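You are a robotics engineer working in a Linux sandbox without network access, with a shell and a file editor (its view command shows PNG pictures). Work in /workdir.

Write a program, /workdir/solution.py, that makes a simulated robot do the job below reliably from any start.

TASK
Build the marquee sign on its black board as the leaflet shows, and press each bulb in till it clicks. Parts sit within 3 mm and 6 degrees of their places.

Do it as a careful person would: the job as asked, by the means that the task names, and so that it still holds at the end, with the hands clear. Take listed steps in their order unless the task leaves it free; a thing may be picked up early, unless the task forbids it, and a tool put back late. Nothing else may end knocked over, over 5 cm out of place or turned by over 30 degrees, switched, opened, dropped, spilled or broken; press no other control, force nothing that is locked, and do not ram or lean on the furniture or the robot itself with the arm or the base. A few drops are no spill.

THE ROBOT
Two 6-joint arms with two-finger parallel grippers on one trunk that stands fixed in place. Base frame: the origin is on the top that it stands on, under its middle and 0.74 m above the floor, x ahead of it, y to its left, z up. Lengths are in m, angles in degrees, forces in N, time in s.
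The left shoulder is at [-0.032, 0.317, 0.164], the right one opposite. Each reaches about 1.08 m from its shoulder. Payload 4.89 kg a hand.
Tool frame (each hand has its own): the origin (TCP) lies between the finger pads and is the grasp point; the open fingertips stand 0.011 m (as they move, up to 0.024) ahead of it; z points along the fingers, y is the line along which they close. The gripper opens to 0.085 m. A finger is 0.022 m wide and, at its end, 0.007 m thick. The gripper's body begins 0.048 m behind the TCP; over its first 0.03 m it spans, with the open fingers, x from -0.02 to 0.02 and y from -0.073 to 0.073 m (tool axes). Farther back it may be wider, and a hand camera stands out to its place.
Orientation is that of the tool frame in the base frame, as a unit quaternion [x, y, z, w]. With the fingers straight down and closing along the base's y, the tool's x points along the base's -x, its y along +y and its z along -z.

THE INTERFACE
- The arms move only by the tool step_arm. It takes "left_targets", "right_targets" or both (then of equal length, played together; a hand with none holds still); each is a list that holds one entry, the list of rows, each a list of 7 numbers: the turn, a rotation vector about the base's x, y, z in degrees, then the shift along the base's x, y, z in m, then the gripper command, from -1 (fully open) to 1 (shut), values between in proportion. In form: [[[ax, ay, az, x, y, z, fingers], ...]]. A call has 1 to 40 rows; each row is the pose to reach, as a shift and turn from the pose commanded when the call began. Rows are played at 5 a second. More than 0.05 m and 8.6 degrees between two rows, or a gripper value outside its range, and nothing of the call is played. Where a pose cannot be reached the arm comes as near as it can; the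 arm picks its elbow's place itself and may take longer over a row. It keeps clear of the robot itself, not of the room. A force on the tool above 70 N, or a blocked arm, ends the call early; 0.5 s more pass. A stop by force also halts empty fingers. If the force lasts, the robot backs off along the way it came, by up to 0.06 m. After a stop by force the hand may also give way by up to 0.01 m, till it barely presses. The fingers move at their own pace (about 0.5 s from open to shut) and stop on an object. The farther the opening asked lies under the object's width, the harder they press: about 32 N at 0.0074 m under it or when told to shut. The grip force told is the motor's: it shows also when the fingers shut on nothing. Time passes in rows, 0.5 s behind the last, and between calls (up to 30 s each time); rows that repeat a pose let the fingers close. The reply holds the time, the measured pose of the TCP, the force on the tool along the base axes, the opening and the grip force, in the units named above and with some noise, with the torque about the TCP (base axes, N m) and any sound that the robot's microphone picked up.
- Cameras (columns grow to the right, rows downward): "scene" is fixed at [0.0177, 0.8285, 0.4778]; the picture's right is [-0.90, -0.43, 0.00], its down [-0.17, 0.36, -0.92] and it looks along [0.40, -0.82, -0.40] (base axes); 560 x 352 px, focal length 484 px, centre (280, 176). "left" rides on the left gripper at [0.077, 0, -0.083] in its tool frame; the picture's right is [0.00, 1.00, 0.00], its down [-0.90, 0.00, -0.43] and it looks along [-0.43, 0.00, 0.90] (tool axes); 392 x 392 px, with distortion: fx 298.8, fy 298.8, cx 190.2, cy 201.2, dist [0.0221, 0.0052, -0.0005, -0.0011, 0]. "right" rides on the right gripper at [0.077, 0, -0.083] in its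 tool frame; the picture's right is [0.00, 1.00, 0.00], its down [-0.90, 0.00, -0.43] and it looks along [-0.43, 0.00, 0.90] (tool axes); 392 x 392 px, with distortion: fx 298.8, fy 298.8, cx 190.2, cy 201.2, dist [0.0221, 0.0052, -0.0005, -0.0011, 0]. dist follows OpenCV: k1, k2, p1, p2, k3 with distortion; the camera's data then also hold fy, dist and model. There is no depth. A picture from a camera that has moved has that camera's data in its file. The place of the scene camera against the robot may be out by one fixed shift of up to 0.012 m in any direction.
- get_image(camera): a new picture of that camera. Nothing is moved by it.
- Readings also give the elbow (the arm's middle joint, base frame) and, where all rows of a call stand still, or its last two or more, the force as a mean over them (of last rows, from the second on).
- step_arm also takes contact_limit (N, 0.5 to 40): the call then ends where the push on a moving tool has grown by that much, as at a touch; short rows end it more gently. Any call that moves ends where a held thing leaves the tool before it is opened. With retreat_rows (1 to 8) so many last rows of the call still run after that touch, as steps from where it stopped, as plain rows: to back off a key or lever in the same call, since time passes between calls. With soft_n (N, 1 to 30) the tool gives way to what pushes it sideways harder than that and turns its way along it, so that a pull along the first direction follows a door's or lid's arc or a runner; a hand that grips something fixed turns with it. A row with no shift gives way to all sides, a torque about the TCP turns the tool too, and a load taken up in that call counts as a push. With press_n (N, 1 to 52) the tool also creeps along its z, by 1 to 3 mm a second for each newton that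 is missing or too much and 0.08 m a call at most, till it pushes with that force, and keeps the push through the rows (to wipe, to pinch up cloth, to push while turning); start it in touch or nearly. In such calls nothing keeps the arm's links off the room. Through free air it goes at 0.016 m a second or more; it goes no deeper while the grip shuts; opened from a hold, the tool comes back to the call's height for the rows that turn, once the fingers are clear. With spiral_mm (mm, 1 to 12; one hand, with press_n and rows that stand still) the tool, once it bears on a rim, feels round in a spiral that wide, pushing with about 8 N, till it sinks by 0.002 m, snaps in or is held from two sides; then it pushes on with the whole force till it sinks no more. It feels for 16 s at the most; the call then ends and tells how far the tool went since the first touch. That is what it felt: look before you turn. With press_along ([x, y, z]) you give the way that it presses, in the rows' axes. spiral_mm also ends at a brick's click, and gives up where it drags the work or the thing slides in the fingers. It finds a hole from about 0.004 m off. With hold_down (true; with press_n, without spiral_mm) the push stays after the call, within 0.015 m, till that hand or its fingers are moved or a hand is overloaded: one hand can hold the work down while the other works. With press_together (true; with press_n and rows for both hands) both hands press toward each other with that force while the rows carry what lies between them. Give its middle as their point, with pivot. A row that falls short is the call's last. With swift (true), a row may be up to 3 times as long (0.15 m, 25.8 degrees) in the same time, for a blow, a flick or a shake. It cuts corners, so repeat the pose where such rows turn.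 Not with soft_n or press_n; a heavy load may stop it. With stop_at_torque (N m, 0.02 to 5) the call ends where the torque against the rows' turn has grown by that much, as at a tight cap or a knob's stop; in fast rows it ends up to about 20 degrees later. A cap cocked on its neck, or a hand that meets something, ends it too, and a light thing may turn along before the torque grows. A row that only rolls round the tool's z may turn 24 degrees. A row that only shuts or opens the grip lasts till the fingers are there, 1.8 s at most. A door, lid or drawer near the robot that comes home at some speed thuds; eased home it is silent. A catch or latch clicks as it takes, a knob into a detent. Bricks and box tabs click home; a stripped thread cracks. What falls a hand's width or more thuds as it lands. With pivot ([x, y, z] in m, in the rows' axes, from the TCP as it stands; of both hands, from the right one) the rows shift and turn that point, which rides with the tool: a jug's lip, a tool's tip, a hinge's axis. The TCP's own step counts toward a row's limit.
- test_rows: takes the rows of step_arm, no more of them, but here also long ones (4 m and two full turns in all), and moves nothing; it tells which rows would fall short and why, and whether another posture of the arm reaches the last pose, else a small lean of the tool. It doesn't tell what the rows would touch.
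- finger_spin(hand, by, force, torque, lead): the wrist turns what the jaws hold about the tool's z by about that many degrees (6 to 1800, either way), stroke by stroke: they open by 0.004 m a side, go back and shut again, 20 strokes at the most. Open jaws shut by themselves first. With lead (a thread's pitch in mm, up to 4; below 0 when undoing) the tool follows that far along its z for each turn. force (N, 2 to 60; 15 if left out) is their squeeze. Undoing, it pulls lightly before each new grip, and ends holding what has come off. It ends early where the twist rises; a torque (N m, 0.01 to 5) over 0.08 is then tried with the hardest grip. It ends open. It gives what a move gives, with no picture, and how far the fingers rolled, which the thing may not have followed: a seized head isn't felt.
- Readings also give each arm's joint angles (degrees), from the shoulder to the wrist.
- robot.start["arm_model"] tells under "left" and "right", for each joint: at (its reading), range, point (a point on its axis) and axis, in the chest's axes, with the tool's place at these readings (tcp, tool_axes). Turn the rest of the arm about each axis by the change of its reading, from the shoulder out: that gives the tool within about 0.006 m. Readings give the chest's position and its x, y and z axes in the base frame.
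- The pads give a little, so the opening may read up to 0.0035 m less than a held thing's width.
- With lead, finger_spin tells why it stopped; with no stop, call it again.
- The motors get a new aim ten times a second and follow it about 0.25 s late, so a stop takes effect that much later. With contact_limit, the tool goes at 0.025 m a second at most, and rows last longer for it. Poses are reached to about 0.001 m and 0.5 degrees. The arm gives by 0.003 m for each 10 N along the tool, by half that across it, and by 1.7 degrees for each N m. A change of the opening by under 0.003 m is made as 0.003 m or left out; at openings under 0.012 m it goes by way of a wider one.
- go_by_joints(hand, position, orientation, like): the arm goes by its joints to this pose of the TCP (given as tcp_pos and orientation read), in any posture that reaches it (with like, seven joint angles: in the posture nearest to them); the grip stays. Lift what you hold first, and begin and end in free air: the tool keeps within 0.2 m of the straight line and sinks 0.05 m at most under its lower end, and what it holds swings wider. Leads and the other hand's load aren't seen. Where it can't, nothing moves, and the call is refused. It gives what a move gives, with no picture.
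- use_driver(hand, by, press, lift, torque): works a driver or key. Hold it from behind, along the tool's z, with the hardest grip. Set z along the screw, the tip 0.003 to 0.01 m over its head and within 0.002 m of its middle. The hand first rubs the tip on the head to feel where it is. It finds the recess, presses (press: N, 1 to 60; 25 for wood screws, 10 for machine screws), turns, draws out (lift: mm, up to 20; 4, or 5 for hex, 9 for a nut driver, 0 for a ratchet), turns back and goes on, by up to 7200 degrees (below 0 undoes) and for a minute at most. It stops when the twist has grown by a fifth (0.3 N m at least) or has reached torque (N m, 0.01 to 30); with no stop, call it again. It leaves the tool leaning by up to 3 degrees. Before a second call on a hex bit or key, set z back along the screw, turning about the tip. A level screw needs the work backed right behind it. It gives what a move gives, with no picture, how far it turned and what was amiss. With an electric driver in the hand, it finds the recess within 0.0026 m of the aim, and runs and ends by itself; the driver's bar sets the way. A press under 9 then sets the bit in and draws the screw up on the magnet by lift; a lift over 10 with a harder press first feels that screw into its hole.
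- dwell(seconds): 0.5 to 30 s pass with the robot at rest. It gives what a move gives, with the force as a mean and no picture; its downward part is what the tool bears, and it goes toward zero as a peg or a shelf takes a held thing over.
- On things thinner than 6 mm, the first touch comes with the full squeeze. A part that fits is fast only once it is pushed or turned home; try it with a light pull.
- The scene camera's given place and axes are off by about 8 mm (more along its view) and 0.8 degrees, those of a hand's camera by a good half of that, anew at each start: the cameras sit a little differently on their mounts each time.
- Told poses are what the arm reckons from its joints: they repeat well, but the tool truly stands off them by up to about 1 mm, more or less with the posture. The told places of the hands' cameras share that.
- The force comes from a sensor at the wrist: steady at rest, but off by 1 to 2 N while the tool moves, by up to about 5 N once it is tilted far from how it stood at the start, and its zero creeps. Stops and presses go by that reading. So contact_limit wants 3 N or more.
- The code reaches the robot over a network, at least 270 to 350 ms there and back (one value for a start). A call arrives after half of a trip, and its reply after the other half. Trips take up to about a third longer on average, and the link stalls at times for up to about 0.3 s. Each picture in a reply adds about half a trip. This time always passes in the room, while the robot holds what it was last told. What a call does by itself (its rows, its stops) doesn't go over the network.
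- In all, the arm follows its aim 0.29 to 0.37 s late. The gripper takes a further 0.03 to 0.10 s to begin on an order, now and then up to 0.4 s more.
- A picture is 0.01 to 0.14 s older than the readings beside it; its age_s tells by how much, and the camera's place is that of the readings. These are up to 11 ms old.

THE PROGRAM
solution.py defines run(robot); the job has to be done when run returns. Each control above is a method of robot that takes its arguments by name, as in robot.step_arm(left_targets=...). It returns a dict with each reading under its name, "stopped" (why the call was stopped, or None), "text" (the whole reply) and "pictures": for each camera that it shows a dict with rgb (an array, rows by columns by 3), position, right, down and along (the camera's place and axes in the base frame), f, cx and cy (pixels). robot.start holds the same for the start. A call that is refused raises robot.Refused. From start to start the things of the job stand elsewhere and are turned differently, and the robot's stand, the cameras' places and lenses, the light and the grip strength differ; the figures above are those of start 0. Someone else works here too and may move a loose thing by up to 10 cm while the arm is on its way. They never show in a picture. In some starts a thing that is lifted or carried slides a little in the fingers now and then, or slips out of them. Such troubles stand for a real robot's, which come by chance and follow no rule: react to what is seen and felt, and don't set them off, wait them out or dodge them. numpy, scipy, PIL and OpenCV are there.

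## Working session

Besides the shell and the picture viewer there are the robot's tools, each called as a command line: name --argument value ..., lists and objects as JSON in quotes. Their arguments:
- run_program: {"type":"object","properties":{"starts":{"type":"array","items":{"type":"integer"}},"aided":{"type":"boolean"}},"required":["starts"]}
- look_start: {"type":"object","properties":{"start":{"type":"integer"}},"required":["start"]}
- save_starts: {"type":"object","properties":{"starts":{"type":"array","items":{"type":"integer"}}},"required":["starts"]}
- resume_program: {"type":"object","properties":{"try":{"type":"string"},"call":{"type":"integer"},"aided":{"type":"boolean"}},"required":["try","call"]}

Start 0 reads:
time: 0.0
left_tcp_pos: [0.3853, -0.0513, 0.3335]
left_orientation: [0.0, 1.0, 0.0, 0.0]
left_contact_force: [0.0, 0.0, 0.0]
left_moment: [0.0, 0.0, 0.0]
left_finger_gap: 0.0852
left_grip_force: 0.1
left_joint angles: [41.9, 8.8, 0.0, 82.5, 91.3, 90.0, 41.9]
left_elbow: [0.1039, 0.3719, 0.584]
right_tcp_pos: [0.3191, -0.7752, 0.2736]
right_orientation: [0.0, 1.0, 0.0, 0.0]
right_contact_force: [0.0, 0.0, 0.0]
right_moment: [0.0, 0.0, 0.0]
right_finger_gap: 0.0852
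right_grip_force: 0.1
right_joint angles: [-71.7, -9.1, 0.0, 109.1, 100.0, 90.0, -71.7]
right_elbow: [0.045, -0.354, 0.5837]
chest position: [-0.0, 0.0, 0.1641]
chest axes: [[1.0, 0.0, 0.0], [0.0, 1.0, 0.0], [0.0, 0.0, 1.0]]
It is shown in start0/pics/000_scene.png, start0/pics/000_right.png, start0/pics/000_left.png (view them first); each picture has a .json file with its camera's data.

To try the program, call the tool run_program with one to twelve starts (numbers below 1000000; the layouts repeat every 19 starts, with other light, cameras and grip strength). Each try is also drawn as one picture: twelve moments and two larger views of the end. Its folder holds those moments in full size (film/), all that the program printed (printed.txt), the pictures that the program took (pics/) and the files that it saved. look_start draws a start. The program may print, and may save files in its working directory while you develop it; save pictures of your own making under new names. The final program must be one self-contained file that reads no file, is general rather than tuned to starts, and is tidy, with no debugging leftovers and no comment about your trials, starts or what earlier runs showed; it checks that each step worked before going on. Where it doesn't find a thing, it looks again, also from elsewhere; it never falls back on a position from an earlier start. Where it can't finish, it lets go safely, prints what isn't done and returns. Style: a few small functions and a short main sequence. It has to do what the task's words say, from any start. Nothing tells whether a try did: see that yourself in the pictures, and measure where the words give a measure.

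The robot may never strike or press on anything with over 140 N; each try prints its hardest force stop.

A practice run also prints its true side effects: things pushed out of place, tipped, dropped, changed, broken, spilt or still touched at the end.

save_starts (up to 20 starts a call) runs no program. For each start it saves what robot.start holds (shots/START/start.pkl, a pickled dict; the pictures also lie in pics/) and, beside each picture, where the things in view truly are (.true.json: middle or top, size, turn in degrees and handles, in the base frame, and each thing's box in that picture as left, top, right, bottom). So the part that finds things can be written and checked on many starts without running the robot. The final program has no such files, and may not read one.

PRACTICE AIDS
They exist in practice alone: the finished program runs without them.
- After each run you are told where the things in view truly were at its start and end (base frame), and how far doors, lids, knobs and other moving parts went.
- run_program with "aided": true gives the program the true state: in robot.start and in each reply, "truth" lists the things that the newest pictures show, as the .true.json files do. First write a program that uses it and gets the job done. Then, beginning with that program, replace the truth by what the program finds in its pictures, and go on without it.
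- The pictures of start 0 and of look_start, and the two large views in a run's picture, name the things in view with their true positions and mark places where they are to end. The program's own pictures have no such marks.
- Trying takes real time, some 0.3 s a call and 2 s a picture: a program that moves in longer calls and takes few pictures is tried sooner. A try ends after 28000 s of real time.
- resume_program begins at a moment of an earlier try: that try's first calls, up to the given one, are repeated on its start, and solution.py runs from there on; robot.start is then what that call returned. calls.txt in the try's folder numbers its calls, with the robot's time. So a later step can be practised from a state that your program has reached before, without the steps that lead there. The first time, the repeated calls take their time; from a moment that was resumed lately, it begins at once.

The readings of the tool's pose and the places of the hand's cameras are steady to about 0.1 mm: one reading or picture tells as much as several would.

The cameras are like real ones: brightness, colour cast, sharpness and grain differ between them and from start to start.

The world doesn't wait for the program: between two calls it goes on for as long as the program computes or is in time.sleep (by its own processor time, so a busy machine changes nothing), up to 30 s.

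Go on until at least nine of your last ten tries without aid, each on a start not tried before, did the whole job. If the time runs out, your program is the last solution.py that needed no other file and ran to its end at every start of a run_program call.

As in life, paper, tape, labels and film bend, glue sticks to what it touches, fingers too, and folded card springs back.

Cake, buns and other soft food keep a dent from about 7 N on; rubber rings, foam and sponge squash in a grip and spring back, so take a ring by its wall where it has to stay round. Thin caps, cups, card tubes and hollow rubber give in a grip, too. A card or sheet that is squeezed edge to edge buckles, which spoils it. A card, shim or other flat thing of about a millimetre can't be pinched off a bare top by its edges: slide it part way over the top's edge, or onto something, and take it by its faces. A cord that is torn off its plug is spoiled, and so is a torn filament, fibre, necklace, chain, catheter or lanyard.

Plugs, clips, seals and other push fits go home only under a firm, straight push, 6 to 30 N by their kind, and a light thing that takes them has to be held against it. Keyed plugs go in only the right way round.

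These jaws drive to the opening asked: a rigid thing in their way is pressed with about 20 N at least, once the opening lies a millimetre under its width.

```bash
cd /workdir; ls -laR . | head -50; cat start0/pics/*.json; nproc; free -g; python3 -c "import sys, numpy, scipy, cv2; print(sys.version, numpy.__version__, scipy.__version__, cv2.__version__)"
```

```text
.:
total 16
drwxr-xr-x  4 agent agent 4096 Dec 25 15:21 .
drwxr-xr-x 22 root  root  4096 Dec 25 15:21 ..
drwxr-xr-x  2 agent agent 4096 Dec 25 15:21 pics
drwxr-xr-x  3 agent agent 4096 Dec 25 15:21 start0

./pics:
total 8
drwxr-xr-x 2 agent agent 4096 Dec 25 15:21 .
drwxr-xr-x 4 agent agent 4096 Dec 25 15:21 ..

./start0:
total 12
drwxr-xr-x 3 agent agent 4096 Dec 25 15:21 .
drwxr-xr-x 4 agent agent 4096 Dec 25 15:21 ..
drwxr-xr-x 2 agent agent 4096 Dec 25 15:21 pics

./start0/pics:
total 736
drwxr-xr-x 2 agent agent   4096 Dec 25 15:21 .
drwxr-xr-x 3 agent agent   4096 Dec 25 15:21 ..
-rw-r--r-- 1 agent agent    275 Jan  1  1970 000_left.json
-rw-r--r-- 1 agent agent 228387 Jan  1  1970 000_left.png
-rw-r--r-- 1 agent agent    275 Jan  1  1970 000_right.json
-rw-r--r-- 1 agent agent 209691 Jan  1  1970 000_right.png
-rw-r--r-- 1 agent agent    197 Jan  1  1970 000_scene.json
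-rw-r--r-- 1 agent agent 287593 Jan  1  1970 000_scene.png
{"position": [0.3081, -0.0511, 0.4161], "right": [0.001, 1.0, -0.0007], "down": [0.9031, -0.0006, 0.4294], "along": [0.4294, -0.001, -0.9031], "f": 298.8, "cx": 190.2, "cy": 201.2, "fy": 298.8, "dist": [0.0221, 0.0052, -0.0005, -0.0011, 0], "model": "radial", "age_s": 0.015}{"position": [0.2417, -0.776, 0.3556], "right": [0.0009, 1.0, -0.0007], "down": [0.9029, -0.0005, 0.4298], "along": [0.4298, -0.001, -0.9029], "f": 298.8, "cx": 190.2, "cy": 201.2, "fy": 298.8, "dist": [0.0221, 0.0052, -0.0005, -0.0011, 0], "model": "radial", "age_s": 0.038}{"position": [0.0177, 0.8285, 0.4778], "right": [-0.9011, -0.4337, 0.0], "down": [-0.1745, 0.3626, -0.9155], "along": [0.397, -0.8249, -0.4024], "f": 483.6, "cx": 280.0, "cy": 176.0, "age_s": 0.03}2
               total        used        free      shared  buff/cache   available
Mem:               3           0           3           0           0           3
Swap:              0           0           0
3.13.15 (main, Aug  5 2026, 12:25:43) [GCC 15.3.0] 2.3.5 1.16.1 4.12.0
```

View /workdir/start0/pics/000_scene.png

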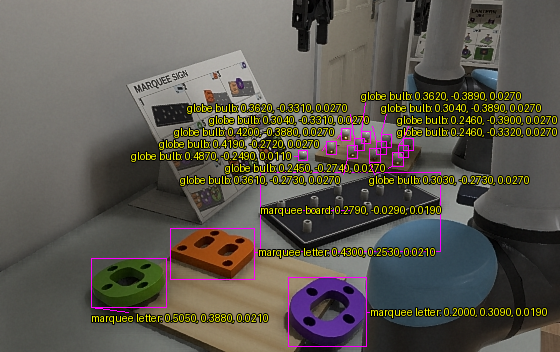

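View /workdir/start0/pics/000_right.png

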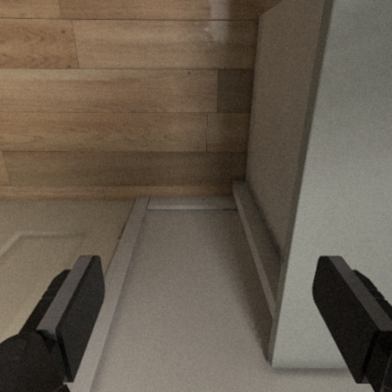

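View /workdir/start0/pics/000_left.png

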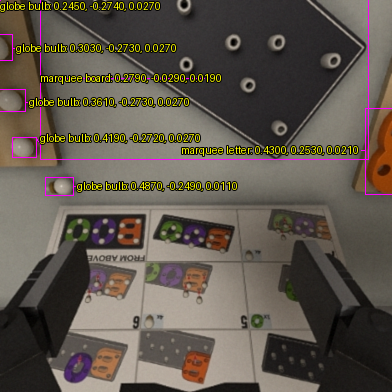

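save_starts --starts '[0,1,2,3,4,5,6,7,8,9,10,11,12,13,14,15,16,17,18]'

```text
shots/0: start.pkl, pics/000_scene.true.json, pics/000_right.true.json, pics/000_left.true.json
shots/1: start.pkl, pics/000_scene.true.json, pics/000_right.true.json, pics/000_left.true.json
shots/2: start.pkl, pics/000_scene.true.json, pics/000_right.true.json, pics/000_left.true.json
shots/3: start.pkl, pics/000_scene.true.json, pics/000_right.true.json, pics/000_left.true.json
shots/4: start.pkl, pics/000_scene.true.json, pics/000_right.true.json, pics/000_left.true.json
shots/5: start.pkl, pics/000_scene.true.json, pics/000_right.true.json, pics/000_left.true.json
shots/6: start.pkl, pics/000_scene.true.json, pics/000_right.true.json, pics/000_left.true.json
shots/7: start.pkl, pics/000_scene.true.json, pics/000_right.true.json, pics/000_left.true.json
shots/8: start.pkl, pics/000_scene.true.json, pics/000_right.true.json, pics/000_left.true.json
shots/9: start.pkl, pics/000_scene.true.json, pics/000_right.true.json, pics/000_left.true.json
shots/10: start.pkl, pics/000_scene.true.json, pics/000_right.true.json, pics/000_left.true.json
shots/11: start.pkl, pics/000_scene.true.json, pics/000_right.true.json, pics/000_left.true.json
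shots/12: start.pkl, pics/000_scene.true.json, pics/000_right.true.json, pics/000_left.true.json
shots/13: start.pkl, pics/000_scene.true.json, pics/000_right.true.json, pics/000_left.true.json
shots/14: start.pkl, pics/000_scene.true.json, pics/000_right.true.json, pics/000_left.true.json
shots/15: start.pkl, pics/000_scene.true.json, pics/000_right.true.json, pics/000_left.true.json
shots/16: start.pkl, pics/000_scene.true.json, pics/000_right.true.json, pics/000_left.true.json
shots/17: start.pkl, pics/000_scene.true.json, pics/000_right.true.json, pics/000_left.true.json
shots/18: start.pkl, pics/000_scene.true.json, pics/000_right.true.json, pics/000_left.true.json
```

```bash
cd /workdir; ls -R shots/0; cat shots/0/pics/000_scene.true.json; echo; cat shots/0/pics/000_left.true.json; python3 -c "
import pickle
d=pickle.load(open('shots/0/start.pkl','rb'))
for k,v in d.items():
    if k=='pictures':
        for c,p in v.items(): print(c,{a:(b if a!='rgb' else b.shape) for a,b in p.items()})
    else: print(k,':',v)
"
```

```text
shots/0:
pics
start.pkl

shots/0/pics:
000_left.json
000_left.png
000_left.true.json
000_right.json
000_right.png
000_right.true.json
000_scene.json
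000_scene.png
000_scene.true.json
{"time_s": 0.0, "things": [{"name": "marquee board", "centre": [0.279, -0.029, 0.019], "size": [0.35, 0.17, 0.037], "yaw": -123.0, "tilt": 0, "foot_top_z": [0.0, 0.037], "box": [260, 172, 440, 251]}, {"name": "marquee letter", "centre": [0.43, 0.253, 0.021], "size": [0.095, 0.125, 0.018], "yaw": -92.0, "tilt": 0, "foot_top_z": [0.012, 0.03], "box": [170, 228, 254, 279]}, {"name": "marquee letter", "centre": [0.2, 0.309, 0.019], "size": [0.095, 0.125, 0.018], "yaw": -15.0, "tilt": 12, "foot_top_z": [-0.002, 0.04], "box": [288, 277, 366, 346]}, {"name": "marquee letter", "centre": [0.505, 0.388, 0.021], "size": [0.095, 0.125, 0.018], "yaw": 72.0, "tilt": 11, "foot_top_z": [-0.002, 0.043], "box": [91, 258, 166, 307]}, {"name": "globe bulb", "centre": [0.245, -0.274, 0.027], "size": [0.026, 0.024, 0.043], "yaw": -89.0, "tilt": 0, "foot_top_z": [0.006, 0.049], "box": [392, 152, 403, 166]}, {"name": "globe bulb", "centre": [0.246, -0.332, 0.027], "size": [0.026, 0.024, 0.043], "yaw": -89.0, "tilt": 0, "foot_top_z": [0.006, 0.049], "box": [398, 145, 408, 157]}, {"name": "globe bulb", "centre": [0.246, -0.39, 0.027], "size": [0.026, 0.024, 0.043], "yaw": -89.0, "tilt": 0, "foot_top_z": [0.006, 0.049], "box": [403, 138, 413, 150]}, {"name": "globe bulb", "centre": [0.303, -0.273, 0.027], "size": [0.026, 0.024, 0.043], "yaw": -89.0, "tilt": 0, "foot_top_z": [0.006, 0.049], "box": [369, 148, 380, 162]}, {"name": "globe bulb", "centre": [0.304, -0.331, 0.027], "size": [0.026, 0.024, 0.043], "yaw": -89.0, "tilt": 0, "foot_top_z": [0.006, 0.049], "box": [376, 141, 386, 154]}, {"name": "globe bulb", "centre": [0.304, -0.389, 0.027], "size": [0.026, 0.024, 0.043], "yaw": -89.0, "tilt": 0, "foot_top_z": [0.006, 0.049], "box": [381, 134, 391, 147]}, {"name":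 "globe bulb", "centre": [0.361, -0.273, 0.027], "size": [0.026, 0.024, 0.043], "yaw": -89.0, "tilt": 0, "foot_top_z": [0.006, 0.049], "box": [347, 145, 357, 158]}, {"name": "globe bulb", "centre": [0.362, -0.331, 0.027], "size": [0.026, 0.024, 0.043], "yaw": -89.0, "tilt": 0, "foot_top_z": [0.006, 0.049], "box": [354, 138, 364, 150]}, {"name": "globe bulb", "centre": [0.362, -0.389, 0.027], "size": [0.026, 0.024, 0.043], "yaw": -89.0, "tilt": 0, "foot_top_z": [0.006, 0.049], "box": [361, 131, 370, 143]}, {"name": "globe bulb", "centre": [0.419, -0.272, 0.027], "size": [0.026, 0.024, 0.043], "yaw": -89.0, "tilt": 0, "foot_top_z": [0.006, 0.049], "box": [326, 141, 336, 154]}, {"name": "globe bulb", "centre": [0.487, -0.249, 0.011], "size": [0.026, 0.024, 0.043], "yaw": -167.0, "tilt": 82, "foot_top_z": [-0.004, 0.026], "box": [298, 150, 307, 160]}, {"name": "globe bulb", "centre": [0.42, -0.388, 0.027], "size": [0.026, 0.024, 0.043], "yaw": -89.0, "tilt": 0, "foot_top_z": [0.006, 0.049], "box": [341, 128, 350, 140]}]}
{"time_s": 0.0, "things": [{"name": "marquee board", "centre": [0.279, -0.029, 0.019], "size": [0.35, 0.17, 0.037], "yaw": -123.0, "tilt": 0, "foot_top_z": [0.0, 0.037], "box": [40, -5, 368, 159]}, {"name": "marquee letter", "centre": [0.43, 0.253, 0.021], "size": [0.095, 0.125, 0.018], "yaw": -92.0, "tilt": 0, "foot_top_z": [0.012, 0.03], "box": [365, 108, 395, 194]}, {"name": "marquee letter", "centre": [0.2, 0.309, 0.019], "size": [0.095, 0.125, 0.018], "yaw": -15.0, "tilt": 12, "foot_top_z": [-0.002, 0.04]}, {"name": "marquee letter", "centre": [0.505, 0.388, 0.021], "size": [0.095, 0.125, 0.018], "yaw": 72.0, "tilt": 11, "foot_top_z": [-0.002, 0.043]}, {"name": "globe bulb", "centre": [0.245, -0.274, 0.027], "size": [0.026, 0.024, 0.043], "yaw": -89.0,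 "tilt": 0, "foot_top_z": [0.006, 0.049], "box": [-18, -7, -4, -1]}, {"name": "globe bulb", "centre": [0.246, -0.332, 0.027], "size": [0.026, 0.024, 0.043], "yaw": -89.0, "tilt": 0, "foot_top_z": [0.006, 0.049]}, {"name": "globe bulb", "centre": [0.246, -0.39, 0.027], "size": [0.026, 0.024, 0.043], "yaw": -89.0, "tilt": 0, "foot_top_z": [0.006, 0.049]}, {"name": "globe bulb", "centre": [0.303, -0.273, 0.027], "size": [0.026, 0.024, 0.043], "yaw": -89.0, "tilt": 0, "foot_top_z": [0.006, 0.049], "box": [-17, 34, 12, 60]}, {"name": "globe bulb", "centre": [0.304, -0.331, 0.027], "size": [0.026, 0.024, 0.043], "yaw": -89.0, "tilt": 0, "foot_top_z": [0.006, 0.049]}, {"name": "globe bulb", "centre": [0.304, -0.389, 0.027], "size": [0.026, 0.024, 0.043], "yaw": -89.0, "tilt": 0, "foot_top_z": [0.006, 0.049]}, {"name": "globe bulb", "centre": [0.361, -0.273, 0.027], "size": [0.026, 0.024, 0.043], "yaw": -89.0, "tilt": 0, "foot_top_z": [0.006, 0.049], "box": [-3, 89, 25, 111]}, {"name": "globe bulb", "centre": [0.362, -0.331, 0.027], "size": [0.026, 0.024, 0.043], "yaw": -89.0, "tilt": 0, "foot_top_z": [0.006, 0.049]}, {"name": "globe bulb", "centre": [0.362, -0.389, 0.027], "size": [0.026, 0.024, 0.043], "yaw": -89.0, "tilt": 0, "foot_top_z": [0.006, 0.049]}, {"name": "globe bulb", "centre": [0.419, -0.272, 0.027], "size": [0.026, 0.024, 0.043], "yaw": -89.0, "tilt": 0, "foot_top_z": [0.006, 0.049], "box": [12, 137, 36, 157]}, {"name": "globe bulb", "centre": [0.487, -0.249, 0.011], "size": [0.026, 0.024, 0.043], "yaw": -167.0, "tilt": 82, "foot_top_z": [-0.004, 0.026], "box": [45, 177, 73, 195]}, {"name": "globe bulb", "centre": [0.42, -0.388, 0.027], "size": [0.026, 0.024, 0.043], "yaw": -89.0, "tilt": 0, "foot_top_z": [0.006, 0.049]}]}stopped : None
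text : time: 0.0
left_tcp_pos: [0.3853, -0.0513, 0.3335]
left_orientation: [0.0, 1.0, 0.0, 0.0]
left_contact_force: [0.0, 0.0, 0.0]
left_moment: [0.0, 0.0, 0.0]
left_finger_gap: 0.0852
left_grip_force: 0.1
left_joint angles: [41.9, 8.8, 0.0, 82.5, 91.3, 90.0, 41.9]
left_elbow: [0.1039, 0.3719, 0.584]
right_tcp_pos: [0.3191, -0.7752, 0.2736]
right_orientation: [0.0, 1.0, 0.0, 0.0]
right_contact_force: [0.0, 0.0, 0.0]
right_moment: [0.0, 0.0, 0.0]
right_finger_gap: 0.0852
right_grip_force: 0.1
right_joint angles: [-71.7, -9.1, 0.0, 109.1, 100.0, 90.0, -71.7]
right_elbow: [0.045, -0.354, 0.5837]
chest position: [-0.0, 0.0, 0.1641]
chest axes: [[1.0, 0.0, 0.0], [0.0, 1.0, 0.0], [0.0, 0.0, 1.0]]
time : 0.0
left_tcp_pos : [0.3853, -0.0513, 0.3335]
left_orientation : [0.0, 1.0, 0.0, 0.0]
left_contact_force : [0.0, 0.0, 0.0]
left_moment : [0.0, 0.0, 0.0]
left_finger_gap : 0.0852
left_grip_force : 0.1
left_joint angles : [41.9, 8.8, 0.0, 82.5, 91.3, 90.0, 41.9]
left_elbow : [0.1039, 0.3719, 0.584]
right_tcp_pos : [0.3191, -0.7752, 0.2736]
right_orientation : [0.0, 1.0, 0.0, 0.0]
right_contact_force : [0.0, 0.0, 0.0]
right_moment : [0.0, 0.0, 0.0]
right_finger_gap : 0.0852
right_grip_force : 0.1
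right_joint angles : [-71.7, -9.1, 0.0, 109.1, 100.0, 90.0, -71.7]
right_elbow : [0.045, -0.354, 0.5837]
chest position : [-0.0, 0.0, 0.1641]
chest axes : [[1.0, 0.0, 0.0], [0.0, 1.0, 0.0], [0.0, 0.0, 1.0]]
scene {'position': array([0.0177, 0.8285, 0.4778]), 'right': array([-0.9011, -0.4337,  0.    ]), 'down': array([-0.1745,  0.3626, -0.9155]), 'along': array([ 0.397 , -0.8249, -0.4024]), 'f': 483.6, 'cx': 280.0, 'cy': 176.0, 'age_s': 0.03, 'rgb': (352, 560, 3)}
right {'position': array([ 0.2417, -0.776 ,  0.3556]), 'right': array([ 9.e-04,  1.e+00, -7.e-04]), 'down': array([ 9.029e-01, -5.000e-04,  4.298e-01]), 'along': array([ 0.4298, -0.001 , -0.9029]), 'f': 298.8, 'cx': 190.2, 'cy': 201.2, 'fy': 298.8, 'dist': array([ 0.0221,  0.0052, -0.0005, -0.0011,  0.    ]), 'model': 'radial', 'age_s': 0.038, 'rgb': (392, 392, 3)}
left {'position': array([ 0.3081, -0.0511,  0.4161]), 'right': array([ 1.e-03,  1.e+00, -7.e-04]), 'down': array([ 9.031e-01, -6.000e-04,  4.294e-01]), 'along': array([ 0.4294, -0.001 , -0.9031]), 'f': 298.8, 'cx': 190.2, 'cy': 201.2, 'fy': 298.8, 'dist': array([ 0.0221,  0.0052, -0.0005, -0.0011,  0.    ]), 'model': 'radial', 'age_s': 0.015, 'rgb': (392, 392, 3)}
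arm_model : {'left': {'at': [41.87, 8.76, 0.0, 82.5, 91.25, 89.99, 41.86], 'range': [[-170.0, 170.0], [-95.0, 112.0], [0.0, 0.0], [2.0, 164.0], [-66.0, 273.0], [-170.0, 170.0], [-175.0, 175.0]], 'point': [[0.06, 0.42, 0.0], [-0.0321, 0.3172, 0.0], [-0.0321, 0.3172, 0.0], [0.1035, 0.3716, 0.4201], [0.3954, 0.11, 0.4115], [0.3106, 0.0155, 0.4115], [0.3851, -0.0513, 0.3115]], 'axis': [[0.0, 0.0, -1.0], [0.6674, 0.7447, 0.0], [0.0, 0.0, 0.0], [0.6674, 0.7447, 0.0], [-0.6674, -0.7447, 0.0], [0.7447, -0.6674, -0.0001], [0.0001, 0.0, 1.0]], 'slides': [False, False, False, False, False, False, False], 'tcp': [0.3851, -0.0513, 0.1694], 'tool_axes': [[-1.0, 0.0002, 0.0001], [0.0002, 1.0, 0.0], [-0.0001, 0.0, -1.0]]}, 'right': {'at': [-71.67, -9.15, 0.0, 109.12, 99.98, 89.98, -71.67], 'range': [[-170.0, 170.0], [-95.0, 112.0], [0.0, 0.0], [2.0, 164.0], [-66.0, 273.0], [-170.0, 170.0], [-175.0, 175.0]], 'point': [[0.06, -0.42, 0.0], [0.191, -0.3766, 0.0], [0.191, -0.3766, 0.0], [0.0454, -0.3537, 0.4196], [0.1668, -0.7202, 0.3517], [0.2874, -0.6802, 0.3517], [0.3188, -0.7752, 0.2517]], 'axis': [[0.0, 0.0, 1.0], [0.9493, 0.3145, 0.0], [0.0, 0.0, 0.0], [0.9493, 0.3145, 0.0], [-0.9493, -0.3145, 0.0], [-0.3145, 0.9493, -0.0001], [0.0003, 0.0, -1.0]], 'slides': [False, False, False, False, False, False, False], 'tcp': [0.3189, -0.7751, 0.1097], 'tool_axes': [[-1.0, 0.0, -0.0003], [0.0, 1.0, 0.0], [0.0003, 0.0, -1.0]]}}
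```

```bash
cd /workdir; mkdir -p tmp; cat > tmp/mont.py <<'E'
import pickle, numpy as np, cv2, json
ims=[]
for s in range(19):
    d=pickle.load(open(f'shots/{s}/start.pkl','rb'))
    im=d['pictures']['scene']['rgb'].copy()
    cv2.putText(im,str(s),(5,25),0,0.9,(255,255,0),2)
    ims.append(im)
    print(s,d['left_tcp_pos'],d['left_orientation'],d['right_tcp_pos'],d['right_orientation'],d['chest position'],d['pictures']['scene']['position'], d['pictures']['scene']['f'], d['pictures']['left']['f'])
ims.append(np.zeros_like(ims[0]))
for k in range(0,20,10):
    a=ims[k:k+10]+[np.zeros_like(ims[0])]*2
    m=np.vstack([np.hstack(a[i:i+3]) for i in range(0,12,3)])
    cv2.imwrite(f'tmp/m{k}.png',m[:,:,::-1])
for s in range(19):
    th={}
    for c in ['scene','left','right']:
        for t in json.load(open(f'shots/{s}/pics/000_{c}.true.json'))['things']:
            th[(t['name'],tuple(t['centre']))]=t
    print('---',s, sum(1 for k in th if k[0]=='globe bulb'))
    for t in th.values():
        if t['name']!='globe bulb' or t['tilt']>3: print(t['name'],t['centre'],t['size'],t['yaw'],t['tilt'],t['foot_top_z'])
    b=np.array([t['centre'] for t in th.values() if t['name']=='globe bulb' and t['tilt']<=3])
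    if len(b): print('bulbs',b.min(0),b.max(0))
E
python3 tmp/mont.py
```

```text
0 [0.3853, -0.0513, 0.3335] [0.0, 1.0, 0.0, 0.0] [0.3191, -0.7752, 0.2736] [0.0, 1.0, 0.0, 0.0] [-0.0, 0.0, 0.1641] [0.0177 0.8285 0.4778] 483.6 298.8
1 [0.3833, -0.0595, 0.2827] [-0.002, 1.0, -0.001, 0.0] [0.3685, -0.4841, 0.2891] [-0.001, 1.0, 0.0, 0.0] [-0.0001, 0.0001, 0.1641] [-0.0146  0.7363  0.726 ] 483.6 298.8
2 [0.6059, 0.1607, 0.3124] [-0.001, 1.0, 0.0, 0.0] [0.6201, -0.3046, 0.3458] [0.0, 1.0, 0.0, 0.0] [0.0, 0.0001, 0.1641] [ 0.0022 -0.079   1.092 ] 436.5 298.8
3 [0.4743, -0.0218, 0.2871] [0.0, 1.0, 0.0, 0.0] [0.4921, -0.5878, 0.3325] [-0.001, 1.0, -0.001, 0.001] [0.0001, -0.0001, 0.164] [0.0318 0.1238 1.1474] 450.7 298.8
4 [0.4731, -0.0407, 0.2535] [-0.001, 1.0, 0.001, -0.001] [0.3151, -0.7872, 0.3018] [-0.001, 1.0, 0.0, 0.0] [0.0002, -0.0001, 0.1642] [-0.0526  0.0628  1.1619] 433.2 298.8
5 [0.5556, 0.0758, 0.3357] [0.0, 1.0, 0.0, 0.0] [0.567, -0.3567, 0.2801] [0.0, 1.0, 0.0, 0.001] [-0.0, -0.0001, 0.164] [-0.3086 -0.9813  1.3824] 483.6 298.8
6 [0.5594, 0.0434, 0.3331] [0.0, 1.0, 0.0, 0.0] [0.5291, -0.4469, 0.2524] [-0.001, 1.0, 0.0, 0.0] [0.0, 0.0001, 0.164] [0.0286 0.2963 1.122 ] 319.8 298.8
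7 [0.559, 0.0483, 0.2804] [0.0, 1.0, 0.0, 0.0] [0.4606, -0.495, 0.3248] [0.0, 1.0, 0.0, 0.0] [-0.0, -0.0002, 0.1641] [ 0.0701 -0.0794  1.1167] 429.9 298.8
8 [0.6406, 0.0935, 0.2475] [0.0, 1.0, 0.0, 0.0] [0.5709, -0.3898, 0.2978] [-0.001, 1.0, -0.001, 0.0] [-0.0002, -0.0001, 0.1641] [0.0076 0.8825 0.6813] 403.4 298.8
9 [0.6216, 0.166, 0.2754] [0.0, 1.0, 0.0, 0.0] [0.605, -0.3237, 0.2576] [-0.002, 1.0, -0.001, 0.001] [0.0001, -0.0003, 0.164] [-0.1005  1.1909  0.9132] 483.6 298.8
10 [0.5583, 0.0516, 0.3212] [0.0, 1.0, 0.0, 0.0] [0.5863, -0.4887, 0.2437] [0.0, 1.0, 0.0, 0.0] [-0.0002, -0.0001, 0.1639] [-0.1765  0.8879  0.5255] 483.6 298.8
11 [0.5608, -0.0048, 0.3307] [-0.001, 1.0, 0.0, 0.0] [0.4242, -0.4217, 0.3233] [0.0, 1.0, 0.001, 0.0] [-0.0001, -0.0, 0.1639] [ 0.0562 -0.1166  1.0804] 396.8 298.8
12 [0.5597, 0.0436, 0.3121] [-0.001, 1.0, 0.0, 0.0] [0.5886, -0.5161, 0.3258] [-0.001, 1.0, 0.001, 0.0] [0.0001, 0.0001, 0.164] [-0.0079  0.0032  1.1584] 440.9 298.8
13 [0.4751, -0.0005, 0.2624] [0.0, 1.0, 0.0, 0.001] [0.5398, -0.5921, 0.3077] [0.0, 1.0, -0.002, 0.0] [0.0001, -0.0, 0.1639] [0.0207 0.1964 1.1543] 401.9 298.8
14 [0.4732, -0.0394, 0.2606] [0.0, 1.0, 0.0, 0.0] [0.5629, -0.5784, 0.336] [-0.001, 1.0, 0.0, 0.0] [-0.0002, 0.0001, 0.164] [-0.0175  0.1401  1.1329] 365.9 298.8
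15 [0.4729, -0.0448, 0.2607] [0.0, 1.0, -0.001, 0.001] [0.4291, -0.453, 0.3295] [-0.001, 1.0, 0.0, 0.001] [0.0002, 0.0001, 0.1641] [0.0222 0.0052 1.0826] 437.0 298.8
16 [0.5608, -0.0103, 0.3132] [0.0, 1.0, 0.0, 0.0] [0.4446, -0.4436, 0.3448] [0.001, 1.0, 0.0, 0.001] [-0.0001, 0.0001, 0.1639] [ 0.0951 -0.7742  0.7156] 483.6 298.8
17 [0.558, 0.0567, 0.3154] [0.0, 1.0, 0.0, 0.0] [0.5464, -0.4429, 0.245] [0.0, 1.0, 0.001, 0.0] [-0.0001, 0.0001, 0.1641] [0.0772 0.7898 0.7563] 416.6 298.8
18 [0.5529, -0.0948, 0.2536] [0.0, 1.0, 0.0, 0.0] [0.4693, -0.6545, 0.3046] [0.0, 1.0, -0.001, 0.001] [-0.0001, -0.0001, 0.1641] [-0.0866  0.002   0.8242] 284.4 298.8
--- 0 12
marquee board [0.279, -0.029, 0.019] [0.35, 0.17, 0.037] -123.0 0 [0.0, 0.037]
marquee letter [0.43, 0.253, 0.021] [0.095, 0.125, 0.018] -92.0 0 [0.012, 0.03]
marquee letter [0.2, 0.309, 0.019] [0.095, 0.125, 0.018] -15.0 12 [-0.002, 0.04]
marquee letter [0.505, 0.388, 0.021] [0.095, 0.125, 0.018] 72.0 11 [-0.002, 0.043]
globe bulb [0.487, -0.249, 0.011] [0.026, 0.024, 0.043] -167.0 82 [-0.004, 0.026]
bulbs [ 0.245 -0.39   0.027] [ 0.42  -0.272  0.027]
--- 1 12
marquee board [0.233, -0.022, 0.019] [0.35, 0.17, 0.037] -101.0 0 [0.0, 0.037]
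marquee letter [0.434, 0.153, 0.017] [0.095, 0.125, 0.018] 179.0 7 [0.0, 0.034]
marquee letter [0.221, 0.281, 0.021] [0.095, 0.125, 0.018] -159.0 0 [0.012, 0.03]
marquee letter [0.482, 0.423, 0.018] [0.095, 0.125, 0.018] 61.0 11 [0.0, 0.035]
globe bulb [0.559, -0.279, 0.011] [0.026, 0.024, 0.043] 154.0 82 [-0.004, 0.026]
globe bulb [0.222, -0.277, 0.011] [0.026, 0.024, 0.043] -10.0 82 [-0.004, 0.026]
globe bulb [0.448, -0.215, 0.011] [0.026, 0.024, 0.043] -169.0 82 [-0.004, 0.026]
globe bulb [0.506, -0.35, 0.011] [0.026, 0.024, 0.043] 157.0 82 [-0.008, 0.029]
globe bulb [0.48, -0.419, 0.011] [0.026, 0.024, 0.043] 168.0 82 [-0.004, 0.026]
bulbs [ 0.264 -0.392  0.027] [ 0.438 -0.276  0.027]
--- 2 12
marquee board [0.281, 0.115, 0.019] [0.35, 0.17, 0.037] -7.0 0 [0.0, 0.037]
marquee letter [0.406, 0.354, 0.021] [0.095, 0.125, 0.018] 94.0 0 [0.012, 0.03]
marquee letter [0.247, 0.451, 0.021] [0.095, 0.125, 0.018] 13.0 0 [0.012, 0.03]
marquee letter [0.451, 0.514, 0.021] [0.095, 0.125, 0.018] -156.0 0 [0.012, 0.03]
globe bulb [0.22, -0.106, 0.011] [0.026, 0.024, 0.043] -32.0 82 [-0.004, 0.026]
globe bulb [0.332, -0.044, 0.011] [0.026, 0.024, 0.043] 96.0 82 [-0.004, 0.026]
globe bulb [0.472, -0.073, 0.011] [0.026, 0.024, 0.043] -119.0 82 [-0.004, 0.026]
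globe bulb [0.291, -0.079, 0.011] [0.026, 0.024, 0.043] -130.0 82 [-0.004, 0.026]
globe bulb [0.22, -0.062, 0.011] [0.026, 0.024, 0.043] 178.0 82 [-0.004, 0.026]
globe bulb [0.407, -0.049, 0.011] [0.026, 0.024, 0.043] -137.0 82 [-0.004, 0.026]
globe bulb [0.482, -0.166, 0.011] [0.026, 0.024, 0.043] 156.0 82 [-0.004, 0.026]
bulbs [ 0.264 -0.242  0.027] [ 0.438 -0.126  0.027]
--- 3 11
marquee board [0.391, -0.015, 0.019] [0.35, 0.17, 0.037] -92.0 0 [0.0, 0.037]
marquee letter [0.295, 0.276, 0.021] [0.095, 0.125, 0.018] 112.0 0 [0.012, 0.03]
marquee letter [0.127, 0.246, 0.016] [0.095, 0.125, 0.018] -1.0 9 [0.0, 0.033]
marquee letter [0.374, 0.412, 0.021] [0.095, 0.125, 0.018] -90.0 0 [0.012, 0.03]
globe bulb [0.492, -0.292, 0.011] [0.026, 0.024, 0.043] -157.0 82 [-0.004, 0.026]
globe bulb [0.489, -0.229, 0.011] [0.026, 0.024, 0.043] -85.0 82 [-0.004, 0.026]
globe bulb [0.21, -0.211, 0.011] [0.026, 0.024, 0.043] 49.0 82 [-0.004, 0.026]
globe bulb [0.273, -0.221, 0.011] [0.026, 0.024, 0.043] 51.0 82 [-0.004, 0.026]
globe bulb [0.288, -0.461, 0.011] [0.026, 0.024, 0.043] 88.0 82 [-0.004, 0.026]
globe bulb [0.423, -0.22, 0.011] [0.026, 0.024, 0.043] 46.0 82 [-0.004, 0.026]
marquee leaflet [0.614, 0.01, 0.133] [0.42, 0.193, 0.265] -90.0 0 [0.0, 0.265]
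bulbs [ 0.264 -0.392  0.027] [ 0.438 -0.276  0.027]
--- 4 12
marquee board [0.269, -0.063, 0.019] [0.35, 0.17, 0.037] 175.0 0 [0.0, 0.037]
marquee letter [0.387, 0.208, 0.021] [0.095, 0.125, 0.018] 147.0 0 [0.012, 0.03]
marquee letter [0.203, 0.244, 0.021] [0.095, 0.125, 0.018] 74.0 0 [0.012, 0.03]
marquee letter [0.295, 0.37, 0.021] [0.095, 0.125, 0.018] -85.0 0 [0.012, 0.03]
globe bulb [0.34, -0.477, 0.011] [0.026, 0.024, 0.043] -150.0 82 [-0.004, 0.026]
globe bulb [0.221, -0.223, 0.011] [0.026, 0.024, 0.043] -58.0 82 [-0.008, 0.029]
globe bulb [0.419, -0.221, 0.011] [0.026, 0.024, 0.043] 58.0 82 [-0.004, 0.026]
globe bulb [0.302, -0.214, 0.011] [0.026, 0.024, 0.043] 58.0 82 [-0.004, 0.026]
globe bulb [0.481, -0.382, 0.011] [0.026, 0.024, 0.043] 163.0 82 [-0.004, 0.026]
globe bulb [0.435, -0.438, 0.011] [0.026, 0.024, 0.043] -68.0 82 [-0.008, 0.029]
bulbs [ 0.264 -0.392  0.027] [ 0.38  -0.276  0.027]
--- 5 10
marquee board [0.269, 0.092, 0.019] [0.35, 0.17, 0.037] 164.0 0 [0.0, 0.037]
marquee letter [0.396, 0.324, 0.021] [0.095, 0.125, 0.018] -89.0 0 [0.012, 0.03]
marquee letter [0.242, 0.322, 0.021] [0.095, 0.125, 0.018] -89.0 0 [0.012, 0.03]
marquee letter [0.442, 0.511, 0.018] [0.095, 0.125, 0.018] -119.0 11 [-0.001, 0.037]
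globe bulb [0.259, -0.119, 0.011] [0.026, 0.024, 0.043] -174.0 82 [-0.004, 0.026]
globe bulb [0.488, -0.182, 0.011] [0.026, 0.024, 0.043] -11.0 82 [-0.004, 0.026]
globe bulb [0.483, -0.272, 0.011] [0.026, 0.024, 0.043] 170.0 82 [-0.004, 0.026]
globe bulb [0.464, -0.08, 0.011] [0.026, 0.024, 0.043] 1.0 82 [-0.004, 0.026]
globe bulb [0.496, -0.305, 0.011] [0.026, 0.024, 0.043] -21.0 82 [-0.01, 0.031]
marquee leaflet [0.614, 0.068, 0.133] [0.42, 0.193, 0.265] -88.0 0 [0.0, 0.265]
marquee fittings board [0.351, -0.234, 0.009] [0.179, 0.239, 0.018] -90.0 0 [0.0, 0.018]
bulbs [ 0.264 -0.292  0.027] [ 0.38  -0.176  0.027]
--- 6 12
marquee board [0.3, 0.044, 0.019] [0.35, 0.17, 0.037] 167.0 0 [0.0, 0.037]
marquee letter [0.221, 0.434, 0.021] [0.095, 0.125, 0.018] -160.0 0 [0.012, 0.03]
marquee letter [0.422, 0.5, 0.021] [0.095, 0.125, 0.018] -84.0 0 [0.012, 0.03]
globe bulb [0.228, -0.115, 0.011] [0.026, 0.024, 0.043] 92.0 82 [-0.004, 0.026]
globe bulb [0.288, -0.117, 0.011] [0.026, 0.024, 0.043] 45.0 82 [-0.004, 0.026]
globe bulb [0.21, -0.35, 0.011] [0.026, 0.024, 0.043] 87.0 82 [-0.004, 0.026]
globe bulb [0.481, -0.286, 0.011] [0.026, 0.024, 0.043] 165.0 82 [-0.004, 0.026]
globe bulb [0.438, -0.118, 0.011] [0.026, 0.024, 0.043] -99.0 82 [-0.004, 0.026]
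globe bulb [0.349, -0.364, 0.011] [0.026, 0.024, 0.043] 142.0 82 [-0.004, 0.026]
globe bulb [0.534, -0.2, 0.011] [0.026, 0.024, 0.043] -53.0 82 [-0.004, 0.026]
globe bulb [0.347, -0.122, 0.011] [0.026, 0.024, 0.043] 58.0 82 [-0.004, 0.026]
globe bulb [0.483, -0.328, 0.011] [0.026, 0.024, 0.043] 13.0 82 [-0.01, 0.031]
marquee leaflet [0.606, 0.096, 0.133] [0.42, 0.193, 0.265] -91.0 0 [0.0, 0.265]
bulbs [ 0.264 -0.292  0.027] [ 0.322 -0.176  0.027]
--- 7 12
marquee board [0.277, 0.043, 0.019] [0.35, 0.17, 0.037] -5.0 0 [0.0, 0.037]
marquee letter [0.421, 0.295, 0.021] [0.095, 0.125, 0.018] -92.0 0 [0.012, 0.03]
marquee letter [0.227, 0.298, 0.021] [0.095, 0.125, 0.018] -116.0 0 [0.012, 0.03]
marquee letter [0.372, 0.443, 0.021] [0.095, 0.125, 0.018] 112.0 0 [0.012, 0.03]
globe bulb [0.596, -0.27, 0.011] [0.026, 0.024, 0.043] 17.0 82 [-0.004, 0.026]
globe bulb [0.214, -0.191, 0.011] [0.026, 0.024, 0.043] 130.0 82 [-0.01, 0.031]
globe bulb [0.484, -0.219, 0.011] [0.026, 0.024, 0.043] -179.0 82 [-0.004, 0.026]
globe bulb [0.415, -0.131, 0.011] [0.026, 0.024, 0.043] -47.0 82 [-0.004, 0.026]
globe bulb [0.316, -0.431, 0.011] [0.026, 0.024, 0.043] 92.0 82 [-0.004, 0.026]
globe bulb [0.475, -0.154, 0.011] [0.026, 0.024, 0.043] 118.0 82 [-0.004, 0.026]
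bulbs [ 0.264 -0.342  0.027] [ 0.438 -0.226  0.027]
--- 8 11
marquee board [0.35, 0.07, 0.019] [0.35, 0.17, 0.037] -90.0 0 [0.0, 0.037]
marquee letter [0.414, 0.336, 0.021] [0.095, 0.125, 0.018] -88.0 0 [0.012, 0.03]
marquee letter [0.26, 0.331, 0.021] [0.095, 0.125, 0.018] -88.0 0 [0.012, 0.03]
marquee letter [0.361, 0.516, 0.021] [0.095, 0.125, 0.018] 72.0 13 [-0.003, 0.044]
globe bulb [0.49, -0.106, 0.011] [0.026, 0.024, 0.043] -123.0 82 [-0.004, 0.026]
globe bulb [0.218, -0.103, 0.011] [0.026, 0.024, 0.043] 174.0 82 [-0.004, 0.026]
globe bulb [0.492, -0.244, 0.011] [0.026, 0.024, 0.043] -153.0 82 [-0.004, 0.026]
globe bulb [0.372, -0.123, 0.011] [0.026, 0.024, 0.043] 78.0 82 [-0.01, 0.031]
marquee leaflet [0.618, 0.042, 0.133] [0.42, 0.193, 0.265] -92.0 0 [0.0, 0.265]
bulbs [ 0.264 -0.292  0.027] [ 0.439 -0.175  0.027]
--- 9 10
marquee board [0.27, 0.131, 0.019] [0.35, 0.17, 0.037] 13.0 0 [0.0, 0.037]
marquee letter [0.406, 0.392, 0.021] [0.095, 0.125, 0.018] -82.0 0 [0.012, 0.03]
marquee letter [0.231, 0.404, 0.021] [0.095, 0.125, 0.018] 142.0 0 [0.012, 0.03]
marquee letter [0.416, 0.568, 0.021] [0.095, 0.125, 0.018] -78.0 13 [-0.002, 0.044]
globe bulb [0.305, -0.066, 0.011] [0.026, 0.024, 0.043] 86.0 82 [-0.004, 0.026]
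globe bulb [0.355, -0.071, 0.011] [0.026, 0.024, 0.043] 40.0 82 [-0.004, 0.026]
globe bulb [0.475, -0.29, 0.011] [0.026, 0.024, 0.043] 83.0 82 [-0.004, 0.026]
globe bulb [0.473, -0.045, 0.011] [0.026, 0.024, 0.043] 23.0 82 [-0.004, 0.026]
globe bulb [0.214, -0.102, 0.011] [0.026, 0.024, 0.043] 161.0 82 [-0.004, 0.026]
globe bulb [0.523, -0.206, 0.011] [0.026, 0.024, 0.043] -20.0 82 [-0.004, 0.026]
marquee leaflet [0.626, 0.057, 0.133] [0.42, 0.193, 0.265] -90.0 0 [0.0, 0.265]
marquee fittings board [0.35, -0.184, 0.009] [0.179, 0.239, 0.018] -90.0 0 [0.0, 0.018]
bulbs [ 0.264 -0.242  0.027] [ 0.438 -0.126  0.027]
--- 10 10
marquee board [0.35, 0.07, 0.019] [0.35, 0.17, 0.037] -90.0 0 [0.0, 0.037]
marquee letter [0.406, 0.35, 0.021] [0.095, 0.125, 0.018] -88.0 0 [0.012, 0.03]
marquee letter [0.238, 0.318, 0.021] [0.095, 0.125, 0.018] 91.0 0 [0.012, 0.03]
marquee letter [0.461, 0.529, 0.018] [0.095, 0.125, 0.018] 74.0 10 [-0.001, 0.038]
globe bulb [0.491, -0.16, 0.011] [0.026, 0.024, 0.043] -26.0 82 [-0.004, 0.026]
globe bulb [0.284, -0.126, 0.011] [0.026, 0.024, 0.043] 67.0 82 [-0.004, 0.026]
globe bulb [0.367, -0.129, 0.011] [0.026, 0.024, 0.043] -131.0 82 [-0.004, 0.026]
globe bulb [0.461, -0.122, 0.011] [0.026, 0.024, 0.043] 150.0 82 [-0.004, 0.026]
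globe bulb [0.525, -0.253, 0.011] [0.026, 0.024, 0.043] -35.0 82 [-0.004, 0.026]
marquee leaflet [0.61, 0.07, 0.133] [0.42, 0.193, 0.265] -90.0 0 [0.0, 0.265]
marquee fittings board [0.351, -0.234, 0.009] [0.179, 0.239, 0.018] -90.0 0 [0.0, 0.018]
bulbs [ 0.322 -0.292  0.027] [ 0.438 -0.176  0.027]
--- 11 12
marquee board [0.35, 0.02, 0.019] [0.35, 0.17, 0.037] -90.0 0 [0.0, 0.037]
marquee letter [0.426, 0.275, 0.021] [0.095, 0.125, 0.018] -91.0 0 [0.012, 0.03]
marquee letter [0.221, 0.348, 0.021] [0.095, 0.125, 0.018] 8.0 0 [0.012, 0.03]
marquee letter [0.402, 0.427, 0.021] [0.095, 0.125, 0.018] -139.0 0 [0.012, 0.03]
globe bulb [0.236, -0.142, 0.011] [0.026, 0.024, 0.043] -66.0 82 [-0.004, 0.026]
globe bulb [0.275, -0.176, 0.011] [0.026, 0.024, 0.043] 84.0 82 [-0.01, 0.031]
globe bulb [0.513, -0.249, 0.011] [0.026, 0.024, 0.043] 157.0 82 [-0.004, 0.026]
globe bulb [0.302, -0.415, 0.011] [0.026, 0.024, 0.043] -139.0 82 [-0.004, 0.026]
globe bulb [0.46, -0.147, 0.011] [0.026, 0.024, 0.043] 76.0 82 [-0.004, 0.026]
globe bulb [0.236, -0.184, 0.011] [0.026, 0.024, 0.043] -89.0 82 [-0.004, 0.026]
bulbs [ 0.264 -0.342  0.027] [ 0.438 -0.226  0.027]
--- 12 12
marquee board [0.276, 0.069, 0.019] [0.35, 0.17, 0.037] 11.0 0 [0.0, 0.037]
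marquee letter [0.412, 0.269, 0.021] [0.095, 0.125, 0.018] -94.0 0 [0.012, 0.03]
marquee letter [0.162, 0.28, 0.017] [0.095, 0.125, 0.018] -163.0 8 [-0.002, 0.036]
marquee letter [0.476, 0.416, 0.021] [0.095, 0.125, 0.018] -154.0 0 [0.012, 0.03]
globe bulb [0.225, -0.162, 0.011] [0.026, 0.024, 0.043] 55.0 82 [-0.01, 0.031]
globe bulb [0.296, -0.134, 0.011] [0.026, 0.024, 0.043] 37.0 82 [-0.004, 0.026]
globe bulb [0.271, -0.173, 0.011] [0.026, 0.024, 0.043] 69.0 82 [-0.004, 0.026]
globe bulb [0.29, -0.416, 0.011] [0.026, 0.024, 0.043] 152.0 82 [-0.004, 0.026]
globe bulb [0.446, -0.154, 0.011] [0.026, 0.024, 0.043] 176.0 82 [-0.004, 0.026]
globe bulb [0.429, -0.407, 0.011] [0.026, 0.024, 0.043] -135.0 82 [-0.004, 0.026]
bulbs [ 0.264 -0.342  0.027] [ 0.438 -0.226  0.027]
--- 13 12
marquee board [0.261, -0.013, 0.019] [0.35, 0.17, 0.037] 21.0 0 [0.0, 0.037]
marquee letter [0.419, 0.235, 0.021] [0.095, 0.125, 0.018] -89.0 0 [0.012, 0.03]
marquee letter [0.201, 0.238, 0.021] [0.095, 0.125, 0.018] 144.0 0 [0.012, 0.03]
marquee letter [0.441, 0.423, 0.019] [0.095, 0.125, 0.018] -153.0 10 [-0.003, 0.042]
globe bulb [0.251, -0.209, 0.011] [0.026, 0.024, 0.043] -178.0 82 [-0.004, 0.026]
globe bulb [0.213, -0.294, 0.011] [0.026, 0.024, 0.043] 160.0 82 [-0.004, 0.026]
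globe bulb [0.41, -0.44, 0.011] [0.026, 0.024, 0.043] 105.0 82 [-0.004, 0.026]
globe bulb [0.489, -0.355, 0.011] [0.026, 0.024, 0.043] -175.0 82 [-0.01, 0.031]
globe bulb [0.342, -0.196, 0.011] [0.026, 0.024, 0.043] 19.0 82 [-0.004, 0.026]
globe bulb [0.306, -0.45, 0.011] [0.026, 0.024, 0.043] -119.0 82 [-0.004, 0.026]
globe bulb [0.428, -0.214, 0.011] [0.026, 0.024, 0.043] 62.0 82 [-0.004, 0.026]
globe bulb [0.297, -0.191, 0.011] [0.026, 0.024, 0.043] 82.0 82 [-0.004, 0.026]
globe bulb [0.564, -0.379, 0.011] [0.026, 0.024, 0.043] 114.0 82 [-0.004, 0.026]
bulbs [ 0.264 -0.392  0.027] [ 0.38  -0.276  0.027]
--- 14 12
marquee board [0.25, -0.045, 0.019] [0.35, 0.17, 0.037] -8.0 0 [0.0, 0.037]
marquee letter [0.379, 0.19, 0.021] [0.095, 0.125, 0.018] -95.0 0 [0.012, 0.03]
marquee letter [0.355, 0.337, 0.021] [0.095, 0.125, 0.018] -134.0 0 [0.012, 0.03]
globe bulb [0.489, -0.327, 0.011] [0.026, 0.024, 0.043] -9.0 82 [-0.01, 0.031]
globe bulb [0.26, -0.443, 0.011] [0.026, 0.024, 0.043] -106.0 82 [-0.004, 0.026]
globe bulb [0.321, -0.232, 0.011] [0.026, 0.024, 0.043] -99.0 82 [-0.004, 0.026]
globe bulb [0.214, -0.213, 0.011] [0.026, 0.024, 0.043] 155.0 82 [-0.004, 0.026]
globe bulb [0.221, -0.277, 0.011] [0.026, 0.024, 0.043] -7.0 82 [-0.004, 0.026]
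marquee leaflet [0.606, -0.051, 0.133] [0.42, 0.193, 0.265] -84.0 0 [0.0, 0.265]
bulbs [ 0.264 -0.392  0.027] [ 0.438 -0.334  0.027]
--- 15 12
marquee board [0.286, -0.023, 0.019] [0.35, 0.17, 0.037] 17.0 0 [0.0, 0.037]
marquee letter [0.317, 0.204, 0.021] [0.095, 0.125, 0.018] -70.0 0 [0.012, 0.03]
marquee letter [0.124, 0.231, 0.017] [0.095, 0.125, 0.018] -56.0 7 [-0.002, 0.036]
marquee letter [0.304, 0.395, 0.021] [0.095, 0.125, 0.018] 8.0 0 [0.012, 0.03]
globe bulb [0.295, -0.21, 0.011] [0.026, 0.024, 0.043] 33.0 82 [-0.004, 0.026]
globe bulb [0.423, -0.202, 0.011] [0.026, 0.024, 0.043] 173.0 82 [-0.004, 0.026]
globe bulb [0.487, -0.255, 0.011] [0.026, 0.024, 0.043] -12.0 82 [-0.004, 0.026]
globe bulb [0.239, -0.204, 0.011] [0.026, 0.024, 0.043] -46.0 82 [-0.004, 0.026]
globe bulb [0.486, -0.207, 0.011] [0.026, 0.024, 0.043] -39.0 82 [-0.004, 0.026]
globe bulb [0.372, -0.23, 0.011] [0.026, 0.024, 0.043] 94.0 82 [-0.004, 0.026]
bulbs [ 0.249 -0.402  0.027] [ 0.425 -0.286  0.027]
--- 16 12
marquee board [0.35, -0.03, 0.019] [0.35, 0.17, 0.037] -90.0 0 [0.0, 0.037]
marquee letter [0.396, 0.254, 0.021] [0.095, 0.125, 0.018] 173.0 0 [0.012, 0.03]
marquee letter [0.219, 0.286, 0.021] [0.095, 0.125, 0.018] -66.0 0 [0.012, 0.03]
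globe bulb [0.209, -0.291, 0.011] [0.026, 0.024, 0.043] 141.0 82 [-0.004, 0.026]
globe bulb [0.227, -0.226, 0.011] [0.026, 0.024, 0.043] -132.0 82 [-0.004, 0.026]
globe bulb [0.476, -0.216, 0.011] [0.026, 0.024, 0.043] -114.0 82 [-0.004, 0.026]
globe bulb [0.525, -0.304, 0.011] [0.026, 0.024, 0.043] 163.0 82 [-0.004, 0.026]
globe bulb [0.531, -0.372, 0.011] [0.026, 0.024, 0.043] 174.0 82 [-0.004, 0.026]
globe bulb [0.44, -0.465, 0.011] [0.026, 0.024, 0.043] 127.0 82 [-0.004, 0.026]
marquee leaflet [0.617, -0.034, 0.133] [0.42, 0.193, 0.265] -90.0 0 [0.0, 0.265]
bulbs [ 0.264 -0.392  0.027] [ 0.438 -0.276  0.027]
--- 17 12
marquee board [0.277, 0.061, 0.019] [0.35, 0.17, 0.037] -175.0 0 [0.0, 0.037]
marquee letter [0.383, 0.265, 0.018] [0.095, 0.125, 0.018] -6.0 8 [-0.001, 0.036]
marquee letter [0.238, 0.384, 0.021] [0.095, 0.125, 0.018] -28.0 0 [0.012, 0.03]
marquee letter [0.432, 0.441, 0.021] [0.095, 0.125, 0.018] 9.0 0 [0.012, 0.03]
globe bulb [0.223, -0.128, 0.011] [0.026, 0.024, 0.043] 76.0 82 [-0.004, 0.026]
globe bulb [0.278, -0.114, 0.011] [0.026, 0.024, 0.043] -178.0 82 [-0.004, 0.026]
globe bulb [0.39, -0.375, 0.011] [0.026, 0.024, 0.043] 83.0 82 [-0.004, 0.026]
globe bulb [0.338, -0.115, 0.011] [0.026, 0.024, 0.043] -169.0 82 [-0.004, 0.026]
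globe bulb [0.191, -0.096, 0.011] [0.026, 0.024, 0.043] 151.0 82 [-0.004, 0.026]
globe bulb [0.494, -0.331, 0.011] [0.026, 0.024, 0.043] 141.0 82 [-0.004, 0.026]
globe bulb [0.431, -0.101, 0.011] [0.026, 0.024, 0.043] 2.0 82 [-0.004, 0.026]
globe bulb [0.506, -0.176, 0.011] [0.026, 0.024, 0.043] -28.0 82 [-0.008, 0.029]
globe bulb [0.335, -0.376, 0.011] [0.026, 0.024, 0.043] -131.0 82 [-0.004, 0.026]
bulbs [ 0.264 -0.292  0.027] [ 0.322 -0.176  0.027]
--- 18 10
marquee board [0.318, -0.007, 0.019] [0.35, 0.17, 0.037] 87.0 0 [0.0, 0.037]
marquee letter [0.364, 0.252, 0.021] [0.095, 0.125, 0.018] -94.0 0 [0.012, 0.03]
marquee letter [0.21, 0.263, 0.021] [0.095, 0.125, 0.018] -94.0 0 [0.012, 0.03]
globe bulb [0.225, -0.225, 0.011] [0.026, 0.024, 0.043] 67.0 82 [-0.004, 0.026]
globe bulb [0.162, -0.2, 0.011] [0.026, 0.024, 0.043] 118.0 82 [-0.004, 0.026]
globe bulb [0.383, -0.225, 0.011] [0.026, 0.024, 0.043] 165.0 82 [-0.004, 0.026]
globe bulb [0.155, -0.24, 0.011] [0.026, 0.024, 0.043] 111.0 82 [-0.008, 0.029]
globe bulb [0.458, -0.261, 0.011] [0.026, 0.024, 0.043] -94.0 82 [-0.004, 0.026]
globe bulb [0.296, -0.228, 0.011] [0.026, 0.024, 0.043] 131.0 82 [-0.004, 0.026]
globe bulb [0.386, -0.454, 0.011] [0.026, 0.024, 0.043] 133.0 82 [-0.01, 0.031]
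globe bulb [0.479, -0.328, 0.011] [0.026, 0.024, 0.043] -54.0 82 [-0.004, 0.026]
marquee leaflet [0.564, -0.016, 0.133] [0.42, 0.193, 0.265] -89.0 0 [0.0, 0.265]
marquee fittings board [0.3, -0.335, 0.009] [0.179, 0.239, 0.018] -90.0 0 [0.0, 0.018]
bulbs [ 0.388 -0.392  0.027] [ 0.388 -0.334  0.027]
```

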